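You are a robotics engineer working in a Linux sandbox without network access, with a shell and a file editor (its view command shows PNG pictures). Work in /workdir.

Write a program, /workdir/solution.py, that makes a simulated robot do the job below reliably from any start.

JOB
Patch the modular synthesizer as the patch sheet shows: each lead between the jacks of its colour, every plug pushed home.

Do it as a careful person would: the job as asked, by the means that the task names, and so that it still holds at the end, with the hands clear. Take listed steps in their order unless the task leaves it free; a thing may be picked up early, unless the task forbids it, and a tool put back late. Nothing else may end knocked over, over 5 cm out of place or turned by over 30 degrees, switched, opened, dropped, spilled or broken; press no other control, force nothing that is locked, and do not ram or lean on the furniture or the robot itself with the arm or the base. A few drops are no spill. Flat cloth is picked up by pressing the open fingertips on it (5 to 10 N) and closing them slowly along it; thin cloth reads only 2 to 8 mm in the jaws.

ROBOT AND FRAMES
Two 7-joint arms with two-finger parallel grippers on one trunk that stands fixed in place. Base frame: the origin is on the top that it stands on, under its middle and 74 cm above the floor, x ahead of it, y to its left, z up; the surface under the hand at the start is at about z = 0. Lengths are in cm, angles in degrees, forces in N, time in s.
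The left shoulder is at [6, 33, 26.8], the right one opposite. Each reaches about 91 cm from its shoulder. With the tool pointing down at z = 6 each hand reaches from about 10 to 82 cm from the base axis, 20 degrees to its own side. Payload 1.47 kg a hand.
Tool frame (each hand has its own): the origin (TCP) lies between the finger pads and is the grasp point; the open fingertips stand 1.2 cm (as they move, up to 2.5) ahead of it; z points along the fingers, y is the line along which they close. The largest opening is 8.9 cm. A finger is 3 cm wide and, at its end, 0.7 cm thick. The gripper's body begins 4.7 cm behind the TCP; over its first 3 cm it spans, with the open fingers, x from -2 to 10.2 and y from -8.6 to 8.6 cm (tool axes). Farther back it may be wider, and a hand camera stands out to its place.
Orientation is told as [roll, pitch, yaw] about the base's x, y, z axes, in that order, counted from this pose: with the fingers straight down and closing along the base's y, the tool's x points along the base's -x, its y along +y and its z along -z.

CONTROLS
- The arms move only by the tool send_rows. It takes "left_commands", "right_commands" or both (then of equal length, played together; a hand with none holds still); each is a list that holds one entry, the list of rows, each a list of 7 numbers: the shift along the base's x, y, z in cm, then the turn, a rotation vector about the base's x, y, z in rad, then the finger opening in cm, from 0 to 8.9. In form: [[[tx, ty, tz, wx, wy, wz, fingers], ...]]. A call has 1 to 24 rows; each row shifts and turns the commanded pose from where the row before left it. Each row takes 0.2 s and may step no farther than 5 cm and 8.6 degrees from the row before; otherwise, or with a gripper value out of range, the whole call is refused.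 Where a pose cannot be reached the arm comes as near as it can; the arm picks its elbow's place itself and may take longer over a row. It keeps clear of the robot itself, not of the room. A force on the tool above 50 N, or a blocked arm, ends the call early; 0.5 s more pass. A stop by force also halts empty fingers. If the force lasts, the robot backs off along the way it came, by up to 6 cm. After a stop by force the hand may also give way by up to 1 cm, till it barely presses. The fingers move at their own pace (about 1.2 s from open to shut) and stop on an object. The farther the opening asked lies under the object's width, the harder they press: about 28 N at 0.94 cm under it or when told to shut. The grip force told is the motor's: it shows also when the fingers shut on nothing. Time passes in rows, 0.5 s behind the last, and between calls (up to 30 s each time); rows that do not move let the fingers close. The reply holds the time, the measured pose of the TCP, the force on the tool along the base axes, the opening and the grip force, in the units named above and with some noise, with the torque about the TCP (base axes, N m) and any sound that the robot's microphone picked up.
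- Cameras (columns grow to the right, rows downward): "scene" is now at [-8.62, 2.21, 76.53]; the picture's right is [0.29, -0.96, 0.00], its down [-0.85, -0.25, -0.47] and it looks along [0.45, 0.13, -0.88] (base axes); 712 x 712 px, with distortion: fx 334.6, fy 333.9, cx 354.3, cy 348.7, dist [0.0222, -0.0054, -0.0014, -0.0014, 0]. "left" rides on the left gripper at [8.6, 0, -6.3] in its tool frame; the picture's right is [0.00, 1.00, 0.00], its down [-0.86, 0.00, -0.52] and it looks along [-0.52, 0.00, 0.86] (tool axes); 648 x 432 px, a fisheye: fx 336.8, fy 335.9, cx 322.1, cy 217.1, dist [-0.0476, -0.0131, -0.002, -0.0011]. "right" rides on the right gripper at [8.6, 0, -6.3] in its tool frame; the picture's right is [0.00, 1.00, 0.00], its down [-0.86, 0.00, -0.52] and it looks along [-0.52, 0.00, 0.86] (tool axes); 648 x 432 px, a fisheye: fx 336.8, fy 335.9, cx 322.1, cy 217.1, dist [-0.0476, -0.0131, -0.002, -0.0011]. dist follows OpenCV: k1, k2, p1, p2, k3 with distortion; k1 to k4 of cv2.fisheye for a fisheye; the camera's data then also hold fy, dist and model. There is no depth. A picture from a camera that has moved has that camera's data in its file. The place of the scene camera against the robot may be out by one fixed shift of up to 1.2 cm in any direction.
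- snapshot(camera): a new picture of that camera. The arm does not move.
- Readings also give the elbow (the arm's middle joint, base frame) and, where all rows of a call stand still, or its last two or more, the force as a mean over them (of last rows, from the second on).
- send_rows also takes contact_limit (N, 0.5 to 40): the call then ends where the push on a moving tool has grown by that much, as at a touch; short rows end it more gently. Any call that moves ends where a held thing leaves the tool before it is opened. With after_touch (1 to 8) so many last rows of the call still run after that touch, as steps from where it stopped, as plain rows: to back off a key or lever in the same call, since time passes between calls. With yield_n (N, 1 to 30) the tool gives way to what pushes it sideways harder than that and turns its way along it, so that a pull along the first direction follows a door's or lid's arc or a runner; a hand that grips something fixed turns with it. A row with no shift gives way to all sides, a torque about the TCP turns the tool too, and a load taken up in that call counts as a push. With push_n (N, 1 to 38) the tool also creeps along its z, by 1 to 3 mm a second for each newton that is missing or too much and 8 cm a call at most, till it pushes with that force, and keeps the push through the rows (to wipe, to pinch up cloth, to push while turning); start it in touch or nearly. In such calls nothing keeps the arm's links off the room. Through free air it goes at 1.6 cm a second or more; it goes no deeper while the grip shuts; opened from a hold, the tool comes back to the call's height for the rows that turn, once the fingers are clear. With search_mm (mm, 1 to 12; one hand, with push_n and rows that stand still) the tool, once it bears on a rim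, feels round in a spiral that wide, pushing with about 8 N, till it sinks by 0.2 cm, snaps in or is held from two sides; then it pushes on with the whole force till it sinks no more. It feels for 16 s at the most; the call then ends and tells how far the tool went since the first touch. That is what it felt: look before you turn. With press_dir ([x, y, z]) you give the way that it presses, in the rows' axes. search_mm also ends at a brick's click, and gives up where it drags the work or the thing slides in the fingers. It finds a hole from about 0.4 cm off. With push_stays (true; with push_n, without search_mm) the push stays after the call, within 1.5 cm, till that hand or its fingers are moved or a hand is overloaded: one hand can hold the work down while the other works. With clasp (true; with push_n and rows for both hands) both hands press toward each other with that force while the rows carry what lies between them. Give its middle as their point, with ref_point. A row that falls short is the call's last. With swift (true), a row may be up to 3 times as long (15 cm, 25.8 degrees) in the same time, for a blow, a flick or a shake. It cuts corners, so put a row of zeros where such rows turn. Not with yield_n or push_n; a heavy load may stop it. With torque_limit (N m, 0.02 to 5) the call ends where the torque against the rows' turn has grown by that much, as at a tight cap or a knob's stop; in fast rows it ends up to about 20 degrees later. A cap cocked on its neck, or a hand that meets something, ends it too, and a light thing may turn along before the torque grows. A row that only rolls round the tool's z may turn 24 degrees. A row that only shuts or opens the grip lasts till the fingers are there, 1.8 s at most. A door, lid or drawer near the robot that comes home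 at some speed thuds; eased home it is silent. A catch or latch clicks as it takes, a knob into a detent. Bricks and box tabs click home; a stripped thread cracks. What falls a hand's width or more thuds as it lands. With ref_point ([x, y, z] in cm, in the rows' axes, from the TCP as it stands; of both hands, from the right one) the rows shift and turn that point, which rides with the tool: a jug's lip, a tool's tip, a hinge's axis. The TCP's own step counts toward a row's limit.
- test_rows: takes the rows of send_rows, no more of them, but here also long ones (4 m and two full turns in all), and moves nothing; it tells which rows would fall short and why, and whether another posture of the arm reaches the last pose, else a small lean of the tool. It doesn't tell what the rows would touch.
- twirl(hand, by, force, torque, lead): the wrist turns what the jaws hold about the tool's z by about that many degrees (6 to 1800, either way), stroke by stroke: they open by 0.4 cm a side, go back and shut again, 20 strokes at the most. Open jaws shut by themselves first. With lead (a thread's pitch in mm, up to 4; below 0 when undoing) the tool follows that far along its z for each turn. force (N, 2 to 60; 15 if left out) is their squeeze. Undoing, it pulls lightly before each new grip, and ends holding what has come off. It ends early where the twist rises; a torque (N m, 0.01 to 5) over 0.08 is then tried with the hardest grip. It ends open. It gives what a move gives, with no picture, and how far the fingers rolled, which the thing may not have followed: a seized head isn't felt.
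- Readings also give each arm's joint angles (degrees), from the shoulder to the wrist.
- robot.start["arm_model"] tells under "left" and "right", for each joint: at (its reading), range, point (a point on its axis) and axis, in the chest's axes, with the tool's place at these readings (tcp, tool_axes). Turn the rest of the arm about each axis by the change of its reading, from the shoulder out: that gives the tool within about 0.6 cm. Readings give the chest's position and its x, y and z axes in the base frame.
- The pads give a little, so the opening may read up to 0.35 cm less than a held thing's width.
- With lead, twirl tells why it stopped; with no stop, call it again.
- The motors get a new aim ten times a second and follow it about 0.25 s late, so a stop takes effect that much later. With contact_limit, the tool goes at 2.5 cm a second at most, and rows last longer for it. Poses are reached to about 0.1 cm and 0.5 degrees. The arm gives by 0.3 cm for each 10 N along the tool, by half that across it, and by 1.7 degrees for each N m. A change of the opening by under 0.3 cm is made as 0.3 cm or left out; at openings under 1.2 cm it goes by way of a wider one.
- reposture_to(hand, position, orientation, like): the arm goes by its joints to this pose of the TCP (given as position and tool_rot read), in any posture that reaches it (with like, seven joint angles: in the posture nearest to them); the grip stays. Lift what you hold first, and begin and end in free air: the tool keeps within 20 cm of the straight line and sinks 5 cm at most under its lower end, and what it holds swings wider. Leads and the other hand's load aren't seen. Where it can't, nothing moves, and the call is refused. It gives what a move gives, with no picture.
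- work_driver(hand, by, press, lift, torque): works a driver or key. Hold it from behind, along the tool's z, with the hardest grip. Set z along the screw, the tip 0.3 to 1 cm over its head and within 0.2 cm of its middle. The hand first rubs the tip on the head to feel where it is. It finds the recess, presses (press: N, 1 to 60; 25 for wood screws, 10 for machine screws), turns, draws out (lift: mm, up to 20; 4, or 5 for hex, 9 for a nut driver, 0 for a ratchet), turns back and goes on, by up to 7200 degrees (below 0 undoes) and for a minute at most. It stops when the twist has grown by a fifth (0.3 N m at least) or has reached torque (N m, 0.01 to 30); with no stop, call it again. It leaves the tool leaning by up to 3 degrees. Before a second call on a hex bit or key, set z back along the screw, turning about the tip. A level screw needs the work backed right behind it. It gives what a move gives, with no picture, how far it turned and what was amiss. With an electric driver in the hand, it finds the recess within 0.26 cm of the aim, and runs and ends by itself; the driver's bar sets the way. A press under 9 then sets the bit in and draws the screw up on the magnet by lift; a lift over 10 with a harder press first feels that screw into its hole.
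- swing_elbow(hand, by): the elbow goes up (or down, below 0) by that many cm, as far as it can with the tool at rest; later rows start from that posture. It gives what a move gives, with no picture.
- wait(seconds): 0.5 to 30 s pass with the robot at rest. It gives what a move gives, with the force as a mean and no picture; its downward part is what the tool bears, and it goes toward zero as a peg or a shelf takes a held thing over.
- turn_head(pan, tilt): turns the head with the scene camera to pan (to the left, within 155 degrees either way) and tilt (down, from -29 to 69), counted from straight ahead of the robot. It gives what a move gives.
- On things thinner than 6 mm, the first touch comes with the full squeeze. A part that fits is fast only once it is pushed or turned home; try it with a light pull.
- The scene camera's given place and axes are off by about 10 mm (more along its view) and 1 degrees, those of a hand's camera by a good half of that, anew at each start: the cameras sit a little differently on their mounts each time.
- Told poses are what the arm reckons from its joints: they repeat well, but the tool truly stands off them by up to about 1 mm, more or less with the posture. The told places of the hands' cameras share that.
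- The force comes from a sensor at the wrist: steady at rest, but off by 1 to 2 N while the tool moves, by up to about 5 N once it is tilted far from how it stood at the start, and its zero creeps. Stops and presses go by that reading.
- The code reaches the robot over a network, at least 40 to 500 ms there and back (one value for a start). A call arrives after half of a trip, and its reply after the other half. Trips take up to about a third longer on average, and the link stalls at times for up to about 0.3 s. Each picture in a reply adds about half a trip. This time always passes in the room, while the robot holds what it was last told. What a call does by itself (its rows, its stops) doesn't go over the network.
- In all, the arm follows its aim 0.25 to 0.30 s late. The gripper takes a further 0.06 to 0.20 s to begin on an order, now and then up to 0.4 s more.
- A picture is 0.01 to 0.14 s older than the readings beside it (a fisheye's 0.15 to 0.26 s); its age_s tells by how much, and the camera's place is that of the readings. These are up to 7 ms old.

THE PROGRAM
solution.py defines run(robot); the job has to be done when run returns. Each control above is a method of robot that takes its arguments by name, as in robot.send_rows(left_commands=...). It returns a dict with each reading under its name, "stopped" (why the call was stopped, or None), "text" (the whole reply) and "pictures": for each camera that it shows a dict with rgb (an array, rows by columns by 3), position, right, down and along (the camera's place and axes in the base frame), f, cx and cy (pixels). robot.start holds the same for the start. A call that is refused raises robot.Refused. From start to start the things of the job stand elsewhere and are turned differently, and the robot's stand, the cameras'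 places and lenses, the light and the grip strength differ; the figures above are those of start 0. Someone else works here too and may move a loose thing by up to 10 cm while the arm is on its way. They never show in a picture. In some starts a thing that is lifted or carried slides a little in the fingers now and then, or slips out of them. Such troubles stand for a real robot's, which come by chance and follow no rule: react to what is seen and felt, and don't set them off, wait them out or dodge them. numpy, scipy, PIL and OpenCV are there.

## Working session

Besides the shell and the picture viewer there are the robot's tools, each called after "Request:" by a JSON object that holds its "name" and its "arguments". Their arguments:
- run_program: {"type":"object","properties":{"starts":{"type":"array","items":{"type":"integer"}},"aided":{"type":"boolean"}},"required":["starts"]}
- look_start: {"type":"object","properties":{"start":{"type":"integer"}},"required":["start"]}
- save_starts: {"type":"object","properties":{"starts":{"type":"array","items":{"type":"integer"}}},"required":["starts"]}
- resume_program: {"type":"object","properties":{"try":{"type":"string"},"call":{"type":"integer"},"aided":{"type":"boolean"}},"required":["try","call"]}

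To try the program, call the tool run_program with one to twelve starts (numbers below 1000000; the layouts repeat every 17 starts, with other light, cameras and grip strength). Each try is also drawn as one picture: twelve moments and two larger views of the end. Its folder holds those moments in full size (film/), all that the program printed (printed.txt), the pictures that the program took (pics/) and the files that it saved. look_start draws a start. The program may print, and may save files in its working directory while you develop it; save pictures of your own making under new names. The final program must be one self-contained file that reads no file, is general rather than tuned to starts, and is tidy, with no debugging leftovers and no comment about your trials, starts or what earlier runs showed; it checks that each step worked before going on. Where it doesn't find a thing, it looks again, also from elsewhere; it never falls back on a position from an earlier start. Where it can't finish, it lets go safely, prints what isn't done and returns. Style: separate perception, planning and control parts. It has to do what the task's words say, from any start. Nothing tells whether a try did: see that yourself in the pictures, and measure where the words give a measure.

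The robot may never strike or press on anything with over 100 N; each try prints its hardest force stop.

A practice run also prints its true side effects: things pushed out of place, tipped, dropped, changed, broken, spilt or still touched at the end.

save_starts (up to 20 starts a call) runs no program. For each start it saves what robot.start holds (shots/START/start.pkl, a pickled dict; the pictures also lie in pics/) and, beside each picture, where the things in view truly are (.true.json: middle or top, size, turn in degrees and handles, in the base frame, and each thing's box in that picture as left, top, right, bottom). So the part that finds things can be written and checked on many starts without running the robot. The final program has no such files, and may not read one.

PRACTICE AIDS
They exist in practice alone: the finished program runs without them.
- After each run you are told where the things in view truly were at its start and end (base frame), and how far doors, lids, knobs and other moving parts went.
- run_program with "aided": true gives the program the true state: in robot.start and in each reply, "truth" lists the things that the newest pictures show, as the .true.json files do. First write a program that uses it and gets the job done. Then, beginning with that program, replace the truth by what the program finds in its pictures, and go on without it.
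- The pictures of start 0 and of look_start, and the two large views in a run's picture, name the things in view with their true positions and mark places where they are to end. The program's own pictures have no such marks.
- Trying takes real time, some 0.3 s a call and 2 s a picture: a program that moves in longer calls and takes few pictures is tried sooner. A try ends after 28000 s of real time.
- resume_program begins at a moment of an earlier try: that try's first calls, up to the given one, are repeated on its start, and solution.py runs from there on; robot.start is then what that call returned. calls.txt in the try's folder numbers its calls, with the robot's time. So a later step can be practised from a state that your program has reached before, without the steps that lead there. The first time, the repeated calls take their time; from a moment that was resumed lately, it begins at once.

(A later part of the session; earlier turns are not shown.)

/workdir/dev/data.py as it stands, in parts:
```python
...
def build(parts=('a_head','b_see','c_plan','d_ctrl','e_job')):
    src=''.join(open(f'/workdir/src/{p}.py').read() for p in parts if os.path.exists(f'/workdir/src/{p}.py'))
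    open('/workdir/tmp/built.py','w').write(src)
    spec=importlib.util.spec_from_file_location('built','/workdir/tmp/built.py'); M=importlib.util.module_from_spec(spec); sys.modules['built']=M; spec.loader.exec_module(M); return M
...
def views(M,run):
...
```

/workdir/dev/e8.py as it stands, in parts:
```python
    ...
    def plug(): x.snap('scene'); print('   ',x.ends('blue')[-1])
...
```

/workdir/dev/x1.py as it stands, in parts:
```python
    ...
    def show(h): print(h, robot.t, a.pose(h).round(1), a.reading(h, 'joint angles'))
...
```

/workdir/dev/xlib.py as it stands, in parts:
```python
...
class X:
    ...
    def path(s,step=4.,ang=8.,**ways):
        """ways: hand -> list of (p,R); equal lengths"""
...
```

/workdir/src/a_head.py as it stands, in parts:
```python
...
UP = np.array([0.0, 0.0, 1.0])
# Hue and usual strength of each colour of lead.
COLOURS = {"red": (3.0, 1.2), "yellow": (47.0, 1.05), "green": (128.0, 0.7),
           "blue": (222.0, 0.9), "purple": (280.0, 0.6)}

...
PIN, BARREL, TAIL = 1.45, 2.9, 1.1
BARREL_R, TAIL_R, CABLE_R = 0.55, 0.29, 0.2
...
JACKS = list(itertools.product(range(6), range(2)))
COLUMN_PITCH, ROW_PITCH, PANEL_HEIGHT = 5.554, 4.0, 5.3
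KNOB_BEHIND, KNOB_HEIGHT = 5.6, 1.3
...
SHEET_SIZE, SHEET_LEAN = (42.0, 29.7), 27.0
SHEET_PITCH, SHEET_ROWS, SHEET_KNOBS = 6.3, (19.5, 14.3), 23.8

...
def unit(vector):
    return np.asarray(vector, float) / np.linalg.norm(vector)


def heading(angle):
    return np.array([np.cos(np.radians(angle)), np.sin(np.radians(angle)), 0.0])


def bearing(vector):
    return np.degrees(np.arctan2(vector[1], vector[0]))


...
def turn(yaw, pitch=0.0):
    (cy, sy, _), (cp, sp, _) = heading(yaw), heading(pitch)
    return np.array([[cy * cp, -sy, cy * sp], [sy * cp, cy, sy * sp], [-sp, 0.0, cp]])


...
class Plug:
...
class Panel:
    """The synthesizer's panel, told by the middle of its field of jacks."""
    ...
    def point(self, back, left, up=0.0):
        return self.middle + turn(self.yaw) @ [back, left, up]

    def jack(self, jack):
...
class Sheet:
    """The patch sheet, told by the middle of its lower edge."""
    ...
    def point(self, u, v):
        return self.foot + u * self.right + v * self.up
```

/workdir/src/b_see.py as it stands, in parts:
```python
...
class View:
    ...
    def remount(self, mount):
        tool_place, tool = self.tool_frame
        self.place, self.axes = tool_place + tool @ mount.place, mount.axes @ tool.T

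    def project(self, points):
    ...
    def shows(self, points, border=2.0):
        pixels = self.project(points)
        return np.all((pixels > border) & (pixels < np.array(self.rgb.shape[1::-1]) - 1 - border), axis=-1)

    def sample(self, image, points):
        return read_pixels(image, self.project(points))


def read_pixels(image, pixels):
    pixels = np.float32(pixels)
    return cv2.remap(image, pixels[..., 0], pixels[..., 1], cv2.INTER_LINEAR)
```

View /workdir/tmp/a.png

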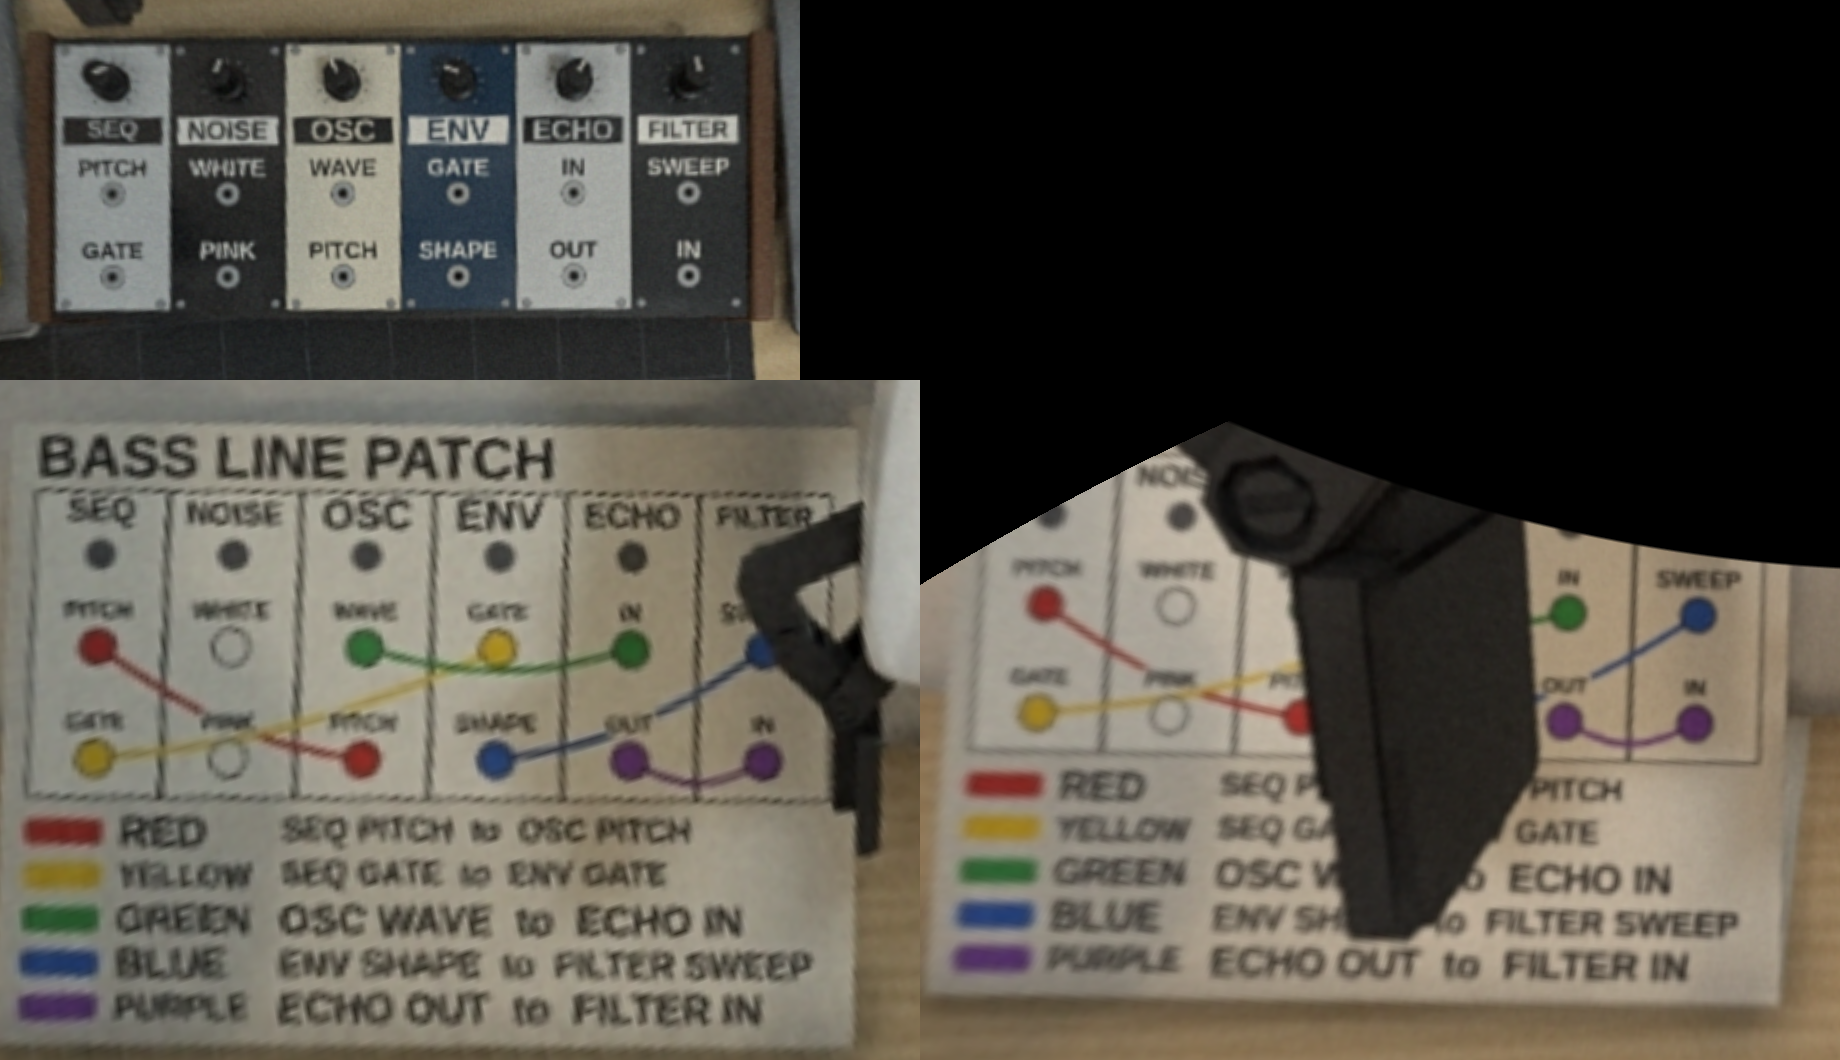

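```bash
cd /workdir; python3 - <<'EOF'
s=open('src/a_head.py').read()
s=s.replace('SHEET_PITCH, SHEET_ROWS, SHEET_KNOBS = 6.3, (19.5, 14.3), 23.8','SHEET_PITCH, SHEET_ROWS, SHEET_KNOBS, SHEET_FRAME = 6.55, (19.3, 13.9), 23.8, (12.0, 26.8)')
s=s.replace('''COLOURS = {"red": (3.0, 1.2), "yellow": (47.0, 1.05), "green": (128.0, 0.7),
           "blue": (222.0, 0.9), "purple": (280.0, 0.6)}''','''COLOURS = {"red": (3.0, 0.68), "yellow": (47.0, 0.68), "green": (125.0, 0.48),
           "blue": (223.0, 0.55), "purple": (282.0, 0.42)}''')
s=s.replace('''        return self.middle + turn(self.yaw) @ [back, left, up]
''','''        return self.middle + np.stack(np.broadcast_arrays(back, left, up), axis=-1) @ turn(self.yaw).T
''').replace('''        return self.foot + u * self.right + v * self.up
''','''        return self.foot + np.multiply.outer(u, self.right) + np.multiply.outer(v, self.up)

    def disc(self, jack):
        return (jack[0] - 2.5) * SHEET_PITCH, SHEET_ROWS[jack[1]]
''')
open('src/a_head.py','w').write(s)
s=open('src/b_see.py').read()
s=s[:s.index('def read_pixels')]
s+='''def read_pixels(image, pixels):
    pixels = np.float32(pixels)
    return cv2.remap(image, pixels[..., 0], pixels[..., 1], cv2.INTER_LINEAR)


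def grid(first, second, cell):
    """Two coordinate planes over the spans (from, to), in steps of cell."""
    return np.meshgrid(*(np.linspace(a, b, round(abs(b - a) / cell) + 1) for a, b in (first, second)), indexing="ij")


def blurred(image, sigma):
    return cv2.GaussianBlur(np.float32(image), (0, 0), sigma)


def disc(diameter):
    size = 2 * int(diameter / 2) + 1
    return cv2.getStructuringElement(cv2.MORPH_ELLIPSE, (size, size))


def likeness(rgb, colour):
    """How much each pixel has of a lead's colour: about 1 on the lead, 0 on grey and other hues."""
    hue, strength = COLOURS[colour]
    red, green, blue = np.moveaxis(rgb, -1, 0)
    a, b = red - (green + blue) / 2, (green - blue) * 0.866
    cos, sin, _ = heading(hue)
    along, across = a * cos + b * sin, np.abs(b * cos - a * sin)
    return np.float32(np.clip((along - 1.2 * across) / (rgb.max(axis=-1) + 8.0) / strength, 0.0, 1.3))


def best_match(image, pattern):
    scores = cv2.matchTemplate(np.float32(image), np.float32(pattern), cv2.TM_CCOEFF_NORMED)
    _, score, _, (column, row) = cv2.minMaxLoc(np.nan_to_num(scores, posinf=0.0))
    return score, row, column


# ---- The synthesizer --------------------------------------------------------

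def find_panel(view):
    """The panel's rough pose by its row of light and dark modules, or None."""
    cell = 0.25
    back, left = grid((9.25, -3.75), (16.5, -16.5), cell)
    column, aside = np.divmod(left + 3 * COLUMN_PITCH, COLUMN_PITCH)
    aside -= COLUMN_PITCH / 2
    label = (np.abs(back - 5.05) < 0.6) & (np.abs(aside) < 2.4)
    knob = np.hypot(back - ROW_PITCH / 2 - KNOB_BEHIND, aside) < 1.0
    pattern = blurred(np.where(label, 0.8 - 0.6 * (column % 2), column % 2) * ~knob, 1.0)
    grey = np.log(view.rgb.mean(axis=2) + 15.0)
    backs, lefts = grid((65.0, 0.0), (75.0, -30.0), cell)
    found = []
    for yaw in np.arange(-30.0, 31.0, 2.0):
        points = Panel([0.0, 0.0, PANEL_HEIGHT], yaw).point(backs, lefts)
        image = np.where(view.shows(points), view.sample(grey, points), np.median(grey))
        score, row, column = best_match(image, pattern)
        found.append((score, yaw, points[row + round(9.25 / cell), column + round(16.5 / cell)]))
    score, yaw, middle = max(found, key=lambda match: match[0])
    return Panel(middle, yaw) if score > 0.7 else None


def find_jacks(view, panel, reach, jacks=JACKS):
    """The pixels of those jacks that show as a dark hole in a light ring near their places."""
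    cell, half = 1 / 30, 14
    ring_y, ring_x = grid((-half, half), (-half, half), 1)
    radius, angle = np.hypot(ring_x, ring_y) * cell, np.arctan2(ring_y, ring_x)
    hole, kernels = radius < 0.14, []
    for sector in np.arange(8) * np.pi / 4:
        arc = (np.cos(angle - sector) > 0.8) & (radius > 0.3) & (radius < 0.45)
        kernels.append(np.float32(arc / arc.sum() - hole / hole.sum()))
    span = (round(reach / cell) + half) * cell
    back, left = grid((span, -span), (span, -span), cell)
    grey, found = np.log(view.rgb.mean(axis=2) + 10.0), {}
    for jack in jacks:
        points = Panel(panel.jack(jack), panel.yaw).point(back, left)
        if not view.shows(points).all():
            continue
        image = view.sample(grey, points)
        scores = np.min([cv2.filter2D(image, -1, kernel) for kernel in kernels], axis=0)[half:-half, half:-half]
        _, score, _, (column, row) = cv2.minMaxLoc(scores)
        if score > 0.4:
            window = np.s_[row:row + 2 * half + 1, column:column + 2 * half + 1]
            near = image[window]
            level = (near[hole].mean() + np.median(near[(radius > 0.3) & (radius < 0.45)])) / 2
            weight = np.maximum(level - near, 0.0) * (radius < 0.27)
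            found[jack] = view.project(np.tensordot(weight, points[window], 2) / weight.sum())
    return found


def fit_panel(views, panel, mount=None, jacks=JACKS):
    """Fits the panel's pose to the jacks in the views, and with it the camera's mount if one is given.

    Gives (panel, mount), or None if too few jacks agree."""
    def posed(values):
        moved = mount.moved(values[4:]) if mount else None
        for view in views if mount else ():
            view.remount(moved)
        return Panel(panel.middle + values[:3], panel.yaw + values[3]), moved

    def misses(values):
        fitted = posed(values)[0]
        return np.array([view.project(fitted.jack(jack)) - pixel for view, jack, pixel in seen])

    doubt = np.array([3.0, 3.0, 0.5, 5.0] + [1.0] * 3 + [0.02] * 3 if mount else [3.0, 3.0, 0.5, 5.0])
    values = np.zeros(len(doubt))
    for reach in (1.3, 0.6, 0.3):
        fitted = posed(values)[0]
        seen = [(view, *item) for view in views for item in find_jacks(view, fitted, reach, jacks).items()]
        if len(seen) < 3:
            return None
        values = least_squares(lambda v: np.r_[misses(v).ravel(), 0.3 * v / doubt], values, x_scale=doubt,
                               loss="soft_l1" if reach > 1.0 else "cauchy", f_scale=0.5).x
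    agreeing = np.sum(np.linalg.norm(misses(values), axis=1) < 1.2)
    return posed(values) if agreeing >= max(3 * len(views), 0.7 * len(seen)) else None


def neutral_gain(views, panel):
    """The gains of red, green and blue that make the panel's light grey modules grey."""
    back, aside = grid((2.5, -3.0), (-2.2, 2.2), 0.5)
    points = np.concatenate([panel.point(back, (2.5 - column) * COLUMN_PITCH + aside) for column in (0, 4)])
    rgb = np.concatenate([view.sample(view.rgb, points)[view.shows(points)] for view in views]) + 1.0
    return 1.0 / np.median(rgb / rgb.mean(axis=1, keepdims=True), axis=0)


# ---- The patch sheet --------------------------------------------------------

def find_sheet(view, panel):
    """The pose of the sheet behind the panel by its diagram of the modules, or None."""
    cell = 0.25

    def marks(image):
        return blurred(image, 0.45 / cell) - blurred(image, 1.5 / cell)

    v, u = grid((SHEET_FRAME[1] + 0.5, SHEET_FRAME[0] - 0.5), (-20.5, 20.5), cell)
    aside = u % SHEET_PITCH - SHEET_PITCH / 2
    drawn = np.any([np.hypot(aside, v - row) < 0.85 for row in (*SHEET_ROWS, SHEET_KNOBS)], axis=0)
    lines = (np.abs(aside) > SHEET_PITCH / 2 - cell) | np.any([np.abs(v - edge) < cell for edge in SHEET_FRAME], axis=0)
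    pattern = marks(-np.maximum(drawn * (np.abs(u) < 3 * SHEET_PITCH), 0.3 * lines))
    dark = np.log(view.rgb.min(axis=2) + 25.0)

    def matched(sheet, sideways, upward):
        vs, us = grid((v[0, 0] + upward, v[-1, 0] - upward), (u[0, 0] - sideways, u[0, -1] + sideways), cell)
        points = sheet.point(us, vs)
        image = np.where(view.shows(points), view.sample(dark, points), np.median(dark))
        score, row, column = best_match(np.clip(marks(image), -0.3, 0.3), pattern)
        return score, Sheet(sheet.point(column * cell - sideways, upward - row * cell), sheet.yaw)

    foot = panel.middle * [1.0, 1.0, 0.0]
    found = [matched(Sheet(foot + [behind, 0.0, 0.0], yaw), 25.0, 2.0)
             for behind in np.arange(12.0, 44.0, 2.0) for yaw in np.arange(-18.0, 19.0, 6.0)]
    score, sheet = max(found, key=lambda match: match[0])
    for step in (1.0, 0.5, 0.25):
        found = [matched(Sheet(sheet.foot + back * step * unit(sheet.point(0.0, 19.0) - view.place),
                               sheet.yaw + 2.5 * step * yaw), 1.0, 1.0) for back in (-1, 0, 1) for yaw in (-1, 0, 1)]
        score, sheet = max(found, key=lambda match: match[0])
    return sheet if score > 0.55 else None


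def read_patch(view, sheet):
    """The two jacks of each colour on the sheet, or None unless all twelve can be read."""
    cell = 0.1
    v, u = grid((1.4, -1.4), (-1.4, 1.4), cell)
    vs, us = grid((SHEET_FRAME[1], SHEET_FRAME[0]), (-19.0, 19.0), 0.5)
    rgb = view.sample(view.rgb, sheet.point(us, vs)).reshape(-1, 3)
    paper = np.median(rgb[rgb.sum(axis=1) >= np.median(rgb.sum(axis=1))], axis=0) + 1.0
    patch = {}
    for jack in JACKS:
        points = sheet.point(u + sheet.disc(jack)[0], v + sheet.disc(jack)[1])
        if not view.shows(points).all():
            return None
        rgb = view.sample(view.rgb, points) * (200.0 / paper)
        scores = {colour: cv2.erode(likeness(blurred(rgb, 1.5), colour), disc(0.9 / cell), borderValue=0).max()
                  for colour in COLOURS}
        colour = max(scores, key=scores.get)
        if scores[colour] > 0.45:
            patch.setdefault(colour, []).append(jack)
        elif np.median(rgb.min(axis=2)[np.hypot(u, v) < 0.6]) < 100.0:
            return None
    return patch if patch and all(len(jacks) == 2 for jacks in patch.values()) else None


# ---- The leads --------------------------------------------------------------

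def colour_map(view, colour, points, cell):
    """The likeness over a plane of points, less what broad things behind the lead have of it."""
    image = blurred(view.sample(likeness(blurred(view.rgb, 0.7), colour), points), 0.08 / cell)
    broad = np.minimum(cv2.morphologyEx(image, cv2.MORPH_OPEN, disc(2.6 / cell)), 0.7)
    return (image - broad) / (1.0 - broad)


def spot_plugs(view, colour, middle, first, second, half):
    """Plugs of a colour that lie in a square of the plane through middle, the clearest first."""
    cell = 0.1
    a, b = grid((-half, half), (-half, half), cell)
    points = middle + a[..., None] * first + b[..., None] * second
    image = colour_map(view, colour, points, cell)
    thick = cv2.morphologyEx(image, cv2.MORPH_OPEN, disc(0.9 / cell))
    count, labels = cv2.connectedComponents(np.uint8(thick > 0.42))
    found = []
    for label in range(1, count):
        cells = np.argwhere(labels == label)
        if not 1.2 < len(cells) * cell ** 2 < 7.5:
            continue
        centre = cells.mean(axis=0)
        spread, axes = np.linalg.eigh(np.cov(cells.T))
        width, length = np.sqrt(12.0 * spread) * cell
        if not (width < 1.9 and 1.9 < length < 5.0 and length > 1.6 * width):
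            continue
        beyond = length / 2 + np.array([0.5, 0.8, 1.1, 1.4])
        fan = np.multiply.outer(np.linspace(-0.35, 0.35, 7), axes[:, 0])
        ends = [np.mean(read_pixels(image, (centre + (beyond[:, None, None] * sign * axes[:, 1] + fan) / cell)
                                    [..., ::-1]).max(axis=1)) for sign in (1.0, -1.0)]
        if max(ends) < 0.25 or max(ends) - min(ends) < 0.15:
            continue
        way = axes[:, 1] * (1.0 if ends[0] < ends[1] else -1.0)
        front = centre * cell - half + way * length / 2
        score = thick[labels == label].mean() + abs(ends[0] - ends[1])
        found.append((score, Plug(middle + front @ [first, second], way @ [first, second])))
    return [plug for _, plug in sorted(found, key=lambda item: -item[0])]


def spot_lying(view, colour, middle, half):
    return spot_plugs(view, colour, middle, heading(0.0), heading(90.0), half)


def spot_upright(view, colour, middle, half):
    plugs = spot_plugs(view, colour, middle, unit(np.cross(UP, middle - view.place)), UP, half)
    return [plug for plug in plugs if plug.way[2] < -0.8]


def outline(view, plug):
    """Points on the outline of a plug's barrel, and for each the way out of it."""
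    side = unit(np.cross(plug.way, view.place - plug.behind(BARREL / 2)))
    near = np.cross(side, plug.way)
    stations = plug.behind(np.linspace(0.4, BARREL - 0.3, 8))
    front_rim = near * np.tanh(8.0 * unit(plug.front - view.place) @ plug.way)
    rim = [plug.front + (BARREL_R - 0.05) * (np.sin(a) * side + np.cos(a) * front_rim) for a in (-0.7, -0.5, 0.5, 0.7)]
    return (np.r_[stations + BARREL_R * side, stations - BARREL_R * side, rim],
            np.array([side] * 8 + [-side] * 8 + [plug.way] * 4))


def edges_near(image, pixels, normals, reach):
    """How far along each normal the likeness falls off most steeply; NaN where it does not."""
    steps = np.arange(-reach - 1.0, reach + 1.01, 0.25)
    along = normals[:, ::-1] * [1.0, -1.0]
    profile = np.mean([read_pixels(image, (pixels + k * along)[:, None] + steps[:, None] * normals[:, None])
                       for k in (-1.0, 0.0, 1.0)], axis=0)
    fall, steps = profile[:, :-8] - profile[:, 8:], steps[4:-4]
    best = (fall * np.exp(-0.3 * (steps / reach) ** 2)).argmax(axis=1)
    peak = fall[np.arange(len(fall)), best]
    weight = np.maximum(fall - 0.6 * peak[:, None], 0.0) * (np.abs(steps - steps[best, None]) < 2.5) + 1e-9
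    return np.where(peak > 0.1, weight @ steps / weight.sum(axis=1), np.nan)


def fit_plug(views, colour, plug, doubt):
    """Fits a plug to its barrel's outline in the views, or gives None if that does not show.

    doubt: how far its place (three values) and its way (three values) may be from the given ones."""
    doubt = np.r_[doubt, 0.5]
    images = [likeness(blurred(view.rgb, 0.7), colour) for view in views]

    def posed(values):
        return Plug(plug.front + values[:3], plug.way + values[3:6])

    def misses(values):
        return np.concatenate([((view.project(outline(view, posed(values))[0]) - pixels) * normals).sum(axis=1)
                               + values[6] - edges for view, (pixels, normals, edges) in zip(views, seen)])

    values = np.zeros(7)
    for reach in (0.45, 0.3, 0.15):
        seen = []
        for view, image in zip(views, images):
            points, outward = outline(view, posed(values))
            pixels = view.project(points)
            normals = view.project(points + 0.01 * outward) - pixels
            normals /= np.linalg.norm(normals, axis=1, keepdims=True) + 1e-9
            scale = view.focal[0] / np.linalg.norm(plug.front - view.place)
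            seen.append((pixels, normals, edges_near(image, pixels, normals, max(2.0, round(reach * scale)))))
        values = least_squares(lambda v: np.r_[np.nan_to_num(misses(v)), 0.4 * v / doubt], values,
                               x_scale=doubt, loss="soft_l1", f_scale=0.6).x
    good = (np.abs(np.nan_to_num(misses(values), nan=9.0)) < 1.5).reshape(len(views), -1)
    sides_show = np.all(good[:, :8].sum(axis=1) >= 4) and np.all(good[:, 8:16].sum(axis=1) >= 4)
    return posed(values) if sides_show and good[:, 16:].sum() >= 2 else None


'''
open('src/b_see.py','w').write(s)
EOF
cat > tmp/u4.py <<'EOF'
import sys,time; sys.path.insert(0,'dev')
from data import *
M=build(); np.set_printoptions(precision=2,suppress=True,linewidth=200)
for run in sorted(glob.glob('runs/013_*')):
    V,mounts,log=views(M,run); sc,v=V
    t=time.time(); P=M.find_panel(v); t1=time.time()
    print(run,P and (P.middle,P.yaw),round(t1-t,2))
    r=M.fit_panel([v],P); print('   fit',r and (r[0].middle,round(r[0].yaw,1)),len(M.find_jacks(v,P,1.3)),'gain',M.neutral_gain([v],P))
    t=time.time()
    for w in (sc,v):
        S=M.find_sheet(w,P); print('   sheet',w.cam,S and (S.foot,S.yaw,M.read_patch(w,S)),round(time.time()-t,1))
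    v.rgb*=np.float32(M.neutral_gain([v],P))
    for c in ('green','blue','purple','red','yellow'):
        pl=M.spot_lying(v,c,np.array([25,22,1.05]),50.)
        f=[M.fit_plug([v],c,p,[1,1,.01,.2,.2,.001]) for p in pl]
        print('   ',c,[(p.behind(1.1)[:2],round(M.bearing(-p.way)),q and (q.behind(1.1)[:2],round(M.bearing(-q.way)))) for p,q in zip(pl,f)])
EOF
python3 tmp/u4.py 2>&1 | sed 's/array//g; s/np.float64//g'
```

```text
runs/013_start0 (([24.73, 22.63,  5.3 ]), (2.0)) 2.11
   fit (([24.55, 22.22,  5.97]), (2.1)) 6 gain [1.   0.99 1.01]
   sheet scene None 3.6
   sheet right None 6.7
    green [(([19.99, -6.25]), 1, (([19.96, -6.28]), 2)), (([19.87, -2.2 ]), 1, (([19.83, -2.22]), 2))]
    blue [(([ 20.25, -14.43]), 1, (([ 20.21, -14.46]), 2)), (([ 20.02, -10.4 ]), 3, (([ 20.05, -10.4 ]), 3))]
    purple [(([ 20.26, -18.51]), 1, (([ 20.29, -18.53]), 1)), (([ 20.38, -22.65]), 3, (([ 20.38, -22.64]), 3))]
    red [(([20.94, 54.06]), -2, (([20.78, 54.04]), 0)), (([21.03, 58.1 ]), -1, (([20.81, 58.18]), -2))]
    yellow [(([20.86, 45.88]), -4, (([20.79, 45.88]), 0)), (([21.07, 49.94]), -1, (([20.83, 50.02]), 0))]
runs/013_start1 (([19.35, 32.98,  5.3 ]), (-4.0)) 1.87
   fit None 2 gain [0.91 0.98 1.13]
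   sheet scene (([42.73, 27.43,  0.39]), (-7.25), {'red': [(0, 0), (2, 1)], 'yellow': [(0, 1), (3, 0)], 'green': [(2, 0), (4, 0)], 'blue': [(3, 1), (5, 0)], 'purple': [(4, 1), (5, 1)]}) 3.8
   sheet right None 6.6
    green [(([14.57,  8.18]), 2, (([14.51,  8.16]), 3)), (([14.81,  4.23]), 3, (([14.7 ,  4.21]), 3))]
    blue [(([14.81,  0.23]), 4, (([14.88,  0.23]), 4)), (([15.02, -3.71]), 2, (([15.12, -3.73]), 3))]
    purple [(([15.49, -7.65]), 3, (([15.34, -7.68]), 4))]
    red []
    yellow [(([17.28, 59.36]), 2, (([17.2 , 59.36]), 3))]
runs/013_start14 (([24.91, 32.9 ,  5.3 ]), (-2.0)) 1.71
   fit (([24.9 , 31.95,  6.19]), (-2.1)) 4 gain [0.96 0.99 1.06]
   sheet scene (([46.51, 31.67,  0.72]), (0.0), None) 3.0
   sheet right None 5.9
    green [(([21.  ,  9.59]), 0, (([20.82,  9.58]), 0)), (([21.  ,  5.54]), -2, (([20.88,  5.52]), 0))]
    blue [(([20.85, -2.6 ]), 0, (([20.88, -2.6 ]), 0)), (([20.87,  1.46]), 0, (([20.84,  1.45]), 0))]
    purple [(([ 21.07, -10.6 ]), 1, (([ 20.94, -10.62]), 1)), (([21.09, -6.62]), 0, (([20.93, -6.63]), -1))]
    red []
    yellow [(([20.99, 58.32]), -3, (([20.69, 58.37]), 1))]
runs/013_start2 (([17.88, 32.39,  5.3 ]), (2.0)) 1.93
   fit (([17.89, 32.9 ,  5.  ]), (1.2)) 10 gain [0.99 0.99 1.02]
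   sheet scene (([41.13, 29.94,  0.5 ]), (-6.0), {'red': [(0, 0), (2, 1)], 'yellow': [(0, 1), (3, 0)], 'green': [(2, 0), (4, 0)], 'blue': [(3, 1), (5, 0)], 'purple': [(4, 1), (5, 1)]}) 4.1
   sheet right None 7.1
    green [(([12.43,  3.53]), 2, (([12.38,  3.49]), 3)), (([12.35,  7.51]), 4, (([12.24,  7.51]), 3))]
    blue [(([12.68, -4.67]), 4, (([12.8 , -4.65]), 2)), (([12.5 , -0.59]), 3, (([12.57, -0.58]), 3))]
    purple [(([13.06, -8.71]), 4, (([13.  , -8.72]), 3)), (([ 13.34, -12.78]), 4, (([ 13.22, -12.8 ]), 4))]
    red []
    yellow [(([15.42, 58.22]), 2, (([15.22, 58.39]), -1))]
runs/013_start4 (([19.11, 22.47,  5.3 ]), (-4.0)) 1.72
   fit (([19.04, 22.19,  5.88]), (-3.2)) 10 gain [1.01 0.98 1.01]
   sheet scene None 2.3
   sheet right None 5.0
    green [(([14.76, -6.17]), 3, (([14.75, -6.18]), 3)), (([14.67, -2.13]), 3, (([14.62, -2.14]), 3))]
    blue [(([ 14.88, -10.24]), 4, (([ 14.89, -10.26]), 5)), (([ 15.03, -14.27]), 4, (([ 15.12, -14.27]), 2))]
    purple [(([ 15.32, -18.28]), 3, (([ 15.32, -18.29]), 2)), (([ 15.44, -22.34]), 4, (([ 15.49, -22.32]), 2))]
    red [(([14.55, 53.92]), -1, (([14.48, 53.9 ]), 0)), (([14.83, 57.83]), 6, (([14.45, 58.03]), 0)), (([64.88, 56.97]), -126, (([64.2 , 56.03]), -127))]
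    yellow [(([14.55, 45.75]), 0, (([14.58, 45.77]), 8)), (([14.62, 49.81]), -2, (([14.59, 49.84]), -2))]
runs/013_start5 (([20.58, 26.73,  5.3 ]), (2.0)) 1.68
   fit (([20.59, 26.71,  5.56]), (2.5)) 10 gain [1. 1. 1.]
   sheet scene (([41.69, 25.99, -0.38]), (4.125), None) 3.4
   sheet right None 5.8
    green [(([15.56, -0.64]), 1, (([15.45, -0.63]), 1)), (([15.68,  3.44]), -2, (([15.5 ,  3.41]), 0))]
    blue [(([15.32, -8.75]), 1, (([15.34, -8.76]), 1)), (([15.33, -4.69]), 0, (([15.37, -4.68]), 0))]
    purple [(([ 15.33, -16.85]), 0, (([ 15.31, -16.87]), 0)), (([ 15.47, -12.81]), 0, (([ 15.38, -12.8 ]), 0))]
    red [(([16.42, 58.48]), 10, None)]
    yellow [(([15.89, 50.63]), -3, (([15.87, 50.68]), 1)), (([16.03, 54.65]), -4, (([15.85, 54.74]), -4))]
```

```bash
cd /workdir && ls -la . src dev tmp runs | head -120 && wc -l src/*.py && cat src/a_head.py
```

```text
.:
total 64
drwxr-xr-x  9 agent agent  4096 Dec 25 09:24 .
drwxr-xr-x 22 root  root   4096 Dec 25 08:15 ..
drwxr-xr-x  2 agent agent  4096 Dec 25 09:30 dev
drwxr-xr-x  2 agent agent  4096 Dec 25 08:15 pics
drwxr-xr-x 18 agent agent  4096 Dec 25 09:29 runs
drwxr-xr-x 39 agent agent  4096 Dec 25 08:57 shots
-rw-r--r--  1 agent agent 26738 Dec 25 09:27 solution.py
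drwxr-xr-x  2 agent agent  4096 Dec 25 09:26 src
drwxr-xr-x  3 agent agent  4096 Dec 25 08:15 start0
drwxr-xr-x  2 agent agent  4096 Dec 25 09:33 tmp

dev:
total 76
drwxr-xr-x 2 agent agent 4096 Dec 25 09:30 .
drwxr-xr-x 9 agent agent 4096 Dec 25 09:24 ..
-rw-r--r-- 1 agent agent 1761 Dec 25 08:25 cam.py
-rw-r--r-- 1 agent agent 1707 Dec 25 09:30 data.py
-rw-r--r-- 1 agent agent  932 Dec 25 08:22 e1.py
-rw-r--r-- 1 agent agent  925 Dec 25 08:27 e2.py
-rw-r--r-- 1 agent agent 1175 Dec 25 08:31 e3.py
-rw-r--r-- 1 agent agent  700 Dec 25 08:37 e4.py
-rw-r--r-- 1 agent agent 1073 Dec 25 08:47 e5.py
-rw-r--r-- 1 agent agent  417 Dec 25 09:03 e6.py
-rw-r--r-- 1 agent agent 1104 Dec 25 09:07 e7.py
-rw-r--r-- 1 agent agent 1223 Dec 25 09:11 e8.py
-rw-r--r-- 1 agent agent 1650 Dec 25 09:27 fake.py
-rw-r--r-- 1 agent agent 1105 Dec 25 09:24 hook.py
-rw-r--r-- 1 agent agent 1325 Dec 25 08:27 kin.py
-rw-r--r-- 1 agent agent  763 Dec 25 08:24 mont.py
-rw-r--r-- 1 agent agent 1892 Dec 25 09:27 x1.py
-rw-r--r-- 1 agent agent 4473 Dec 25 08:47 xlib.py

runs:
total 72
drwxr-xr-x 18 agent agent 4096 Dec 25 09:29 .
drwxr-xr-x  9 agent agent 4096 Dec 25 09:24 ..
drwxr-xr-x  3 agent agent 4096 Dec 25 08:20 002_start1
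drwxr-xr-x  4 agent agent 4096 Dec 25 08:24 003_start3
drwxr-xr-x  4 agent agent 4096 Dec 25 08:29 004_start14
drwxr-xr-x  4 agent agent 4096 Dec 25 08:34 005_start3
drwxr-xr-x  4 agent agent 4096 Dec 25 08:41 006_start3
drwxr-xr-x  4 agent agent 4096 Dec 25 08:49 007_start3
drwxr-xr-x  4 agent agent 4096 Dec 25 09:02 009_start3
drwxr-xr-x  4 agent agent 4096 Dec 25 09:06 010_start3
drwxr-xr-x  4 agent agent 4096 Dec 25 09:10 011_start3
drwxr-xr-x  4 agent agent 4096 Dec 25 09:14 012_start3
drwxr-xr-x  4 agent agent 4096 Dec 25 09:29 013_start0
drwxr-xr-x  4 agent agent 4096 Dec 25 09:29 013_start1
drwxr-xr-x  4 agent agent 4096 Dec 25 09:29 013_start14
drwxr-xr-x  4 agent agent 4096 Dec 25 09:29 013_start2
drwxr-xr-x  4 agent agent 4096 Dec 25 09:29 013_start4
drwxr-xr-x  4 agent agent 4096 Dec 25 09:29 013_start5

src:
total 56
drwxr-xr-x 2 agent agent  4096 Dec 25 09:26 .
drwxr-xr-x 9 agent agent  4096 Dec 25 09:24 ..
-rw-r--r-- 1 agent agent  4620 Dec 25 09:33 a_head.py
-rw-r--r-- 1 agent agent 17023 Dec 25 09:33 b_see.py
-rw-r--r-- 1 agent agent 11991 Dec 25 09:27 c_plan.py
-rw-r--r-- 1 agent agent  4476 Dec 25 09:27 d_ctrl.py

tmp:
total 7448
drwxr-xr-x 2 agent agent    4096 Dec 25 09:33 .
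drwxr-xr-x 9 agent agent    4096 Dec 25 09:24 ..
-rw-r--r-- 1 agent agent 1688764 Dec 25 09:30 a.png
-rw-r--r-- 1 agent agent  757980 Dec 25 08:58 b.png
-rw-r--r-- 1 agent agent   38110 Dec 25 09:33 built.py
-rw-r--r-- 1 agent agent 2672830 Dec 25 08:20 m0.png
-rw-r--r-- 1 agent agent 2363871 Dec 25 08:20 m1.png
-rw-r--r-- 1 agent agent   25633 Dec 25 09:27 m1.py
-rw-r--r-- 1 agent agent    1001 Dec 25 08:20 mont.py
-rw-r--r-- 1 agent agent     745 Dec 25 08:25 t1.py
-rw-r--r-- 1 agent agent     553 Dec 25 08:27 t2.py
-rw-r--r-- 1 agent agent    1035 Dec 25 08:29 t3.py
-rw-r--r-- 1 agent agent     293 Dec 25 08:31 t4.py
-rw-r--r-- 1 agent agent    2453 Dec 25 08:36 t5.py
-rw-r--r-- 1 agent agent    1311 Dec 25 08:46 t6.py
-rw-r--r-- 1 agent agent    1660 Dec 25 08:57 t7.py
-rw-r--r-- 1 agent agent    1462 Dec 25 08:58 t8.py
-rw-r--r-- 1 agent agent     830 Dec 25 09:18 u1.py
-rw-r--r-- 1 agent agent     537 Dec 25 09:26 u2.py
-rw-r--r-- 1 agent agent     666 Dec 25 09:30 u3.py
-rw-r--r-- 1 agent agent     973 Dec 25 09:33 u4.py
  142 src/a_head.py
  347 src/b_see.py
  231 src/c_plan.py
   89 src/d_ctrl.py
  809 total
"""Patch a modular synthesizer as its patch sheet shows.

One hand picks a lead up by a plug and lets it hang, the other takes the
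hanging plug, and each hand then pushes its plug home in its jack.
Lengths are in cm, angles in degrees, forces in N.
"""
import itertools

import cv2
import numpy as np
from scipy.optimize import least_squares
from scipy.spatial.transform import Rotation

# =============================================================================
# Shapes of the things and of the gripper
# =============================================================================

HANDS = ("left", "right")
OTHER = {"left": "right", "right": "left"}
SIDE = {"left": 1.0, "right": -1.0}
UP = np.array([0.0, 0.0, 1.0])

# Hue and usual strength of each colour of lead.
COLOURS = {"red": (3.0, 0.68), "yellow": (47.0, 0.68), "green": (125.0, 0.48),
           "blue": (223.0, 0.55), "purple": (282.0, 0.42)}

# A plug is told by the middle of its barrel's front face and the way its pin points.
PIN, BARREL, TAIL = 1.45, 2.9, 1.1
BARREL_R, TAIL_R, CABLE_R = 0.55, 0.29, 0.2
CABLE = 30.0

# A jack is (column, row): columns from the left, row 0 the upper and farther one.
JACKS = list(itertools.product(range(6), range(2)))
COLUMN_PITCH, ROW_PITCH, PANEL_HEIGHT = 5.554, 4.0, 5.3
KNOB_BEHIND, KNOB_HEIGHT = 5.6, 1.3

# The sheet: right of its middle (u) and up its slope (v).
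SHEET_SIZE, SHEET_LEAN = (42.0, 29.7), 27.0
SHEET_PITCH, SHEET_ROWS, SHEET_KNOBS, SHEET_FRAME = 6.55, (19.3, 13.9), 23.8, (12.0, 26.8)

# The two corners of a fingertip in the tool frame: off and on the camera's side.
HEEL, TOE = np.array([-1.5, 0.0, 2.42]), np.array([1.5, 0.0, 2.45])


class Mishap(Exception):
    """A step did not work out; the job may go on from what is found then."""


def unit(vector):
    return np.asarray(vector, float) / np.linalg.norm(vector)


def heading(angle):
    return np.array([np.cos(np.radians(angle)), np.sin(np.radians(angle)), 0.0])


def bearing(vector):
    return np.degrees(np.arctan2(vector[1], vector[0]))


def wrapped(angle):
    return (angle + 180.0) % 360.0 - 180.0


def turn(yaw, pitch=0.0):
    (cy, sy, _), (cp, sp, _) = heading(yaw), heading(pitch)
    return np.array([[cy * cp, -sy, cy * sp], [sy * cp, cy, sy * sp], [-sp, 0.0, cp]])


def tool_axes(pose):
    """The tool's axes at a pose, which is [x, y, z, yaw, pitch]."""
    return turn(pose[3], pose[4]) * [-1.0, 1.0, -1.0]


def pose_with(tool_point, at, yaw, pitch):
    """The pose that brings a point of the tool frame to a place."""
    pose = np.array([0.0, 0.0, 0.0, yaw, pitch])
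    pose[:3] = at - tool_axes(pose) @ tool_point
    return pose


def shifted(pose, shift):
    return pose + np.r_[shift, 0.0, 0.0]


class Plug:
    def __init__(self, front, way):
        self.front, self.way = np.asarray(front, float), unit(way)

    def behind(self, distance):
        """The point on the axis so far behind the barrel's front."""
        return self.front - np.multiply.outer(distance, self.way)

    @property
    def tip(self):
        return self.behind(-PIN)

    def in_base(self, place, axes):
        return Plug(place + axes @ self.front, axes @ self.way)

    def in_tool(self, place, axes):
        """As the closed pads hold it: in the plane between them."""
        flat = np.array([1.0, 0.0, 1.0])
        return Plug((self.front - place) @ axes * flat, self.way @ axes * flat)

    @property
    def slant(self):
        """Of a held plug: its angle from the fingers toward the camera."""
        return np.degrees(np.arctan2(self.way[0], self.way[2]))


class Panel:
    """The synthesizer's panel, told by the middle of its field of jacks."""

    def __init__(self, middle, yaw):
        self.middle, self.yaw = np.asarray(middle, float), yaw

    def point(self, back, left, up=0.0):
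        return self.middle + np.stack(np.broadcast_arrays(back, left, up), axis=-1) @ turn(self.yaw).T

    def jack(self, jack):
        return self.point((0.5 - jack[1]) * ROW_PITCH, (2.5 - jack[0]) * COLUMN_PITCH)

    def knob(self, column):
        return self.point(ROW_PITCH / 2 + KNOB_BEHIND, (2.5 - column) * COLUMN_PITCH)


class Sheet:
    """The patch sheet, told by the middle of its lower edge."""

    def __init__(self, foot, yaw):
        self.foot, self.yaw = np.asarray(foot, float), yaw
        self.back, left, self.up = turn(yaw, SHEET_LEAN).T
        self.right = -left

    def point(self, u, v):
        return self.foot + np.multiply.outer(u, self.right) + np.multiply.outer(v, self.up)

    def disc(self, jack):
        return (jack[0] - 2.5) * SHEET_PITCH, SHEET_ROWS[jack[1]]
```

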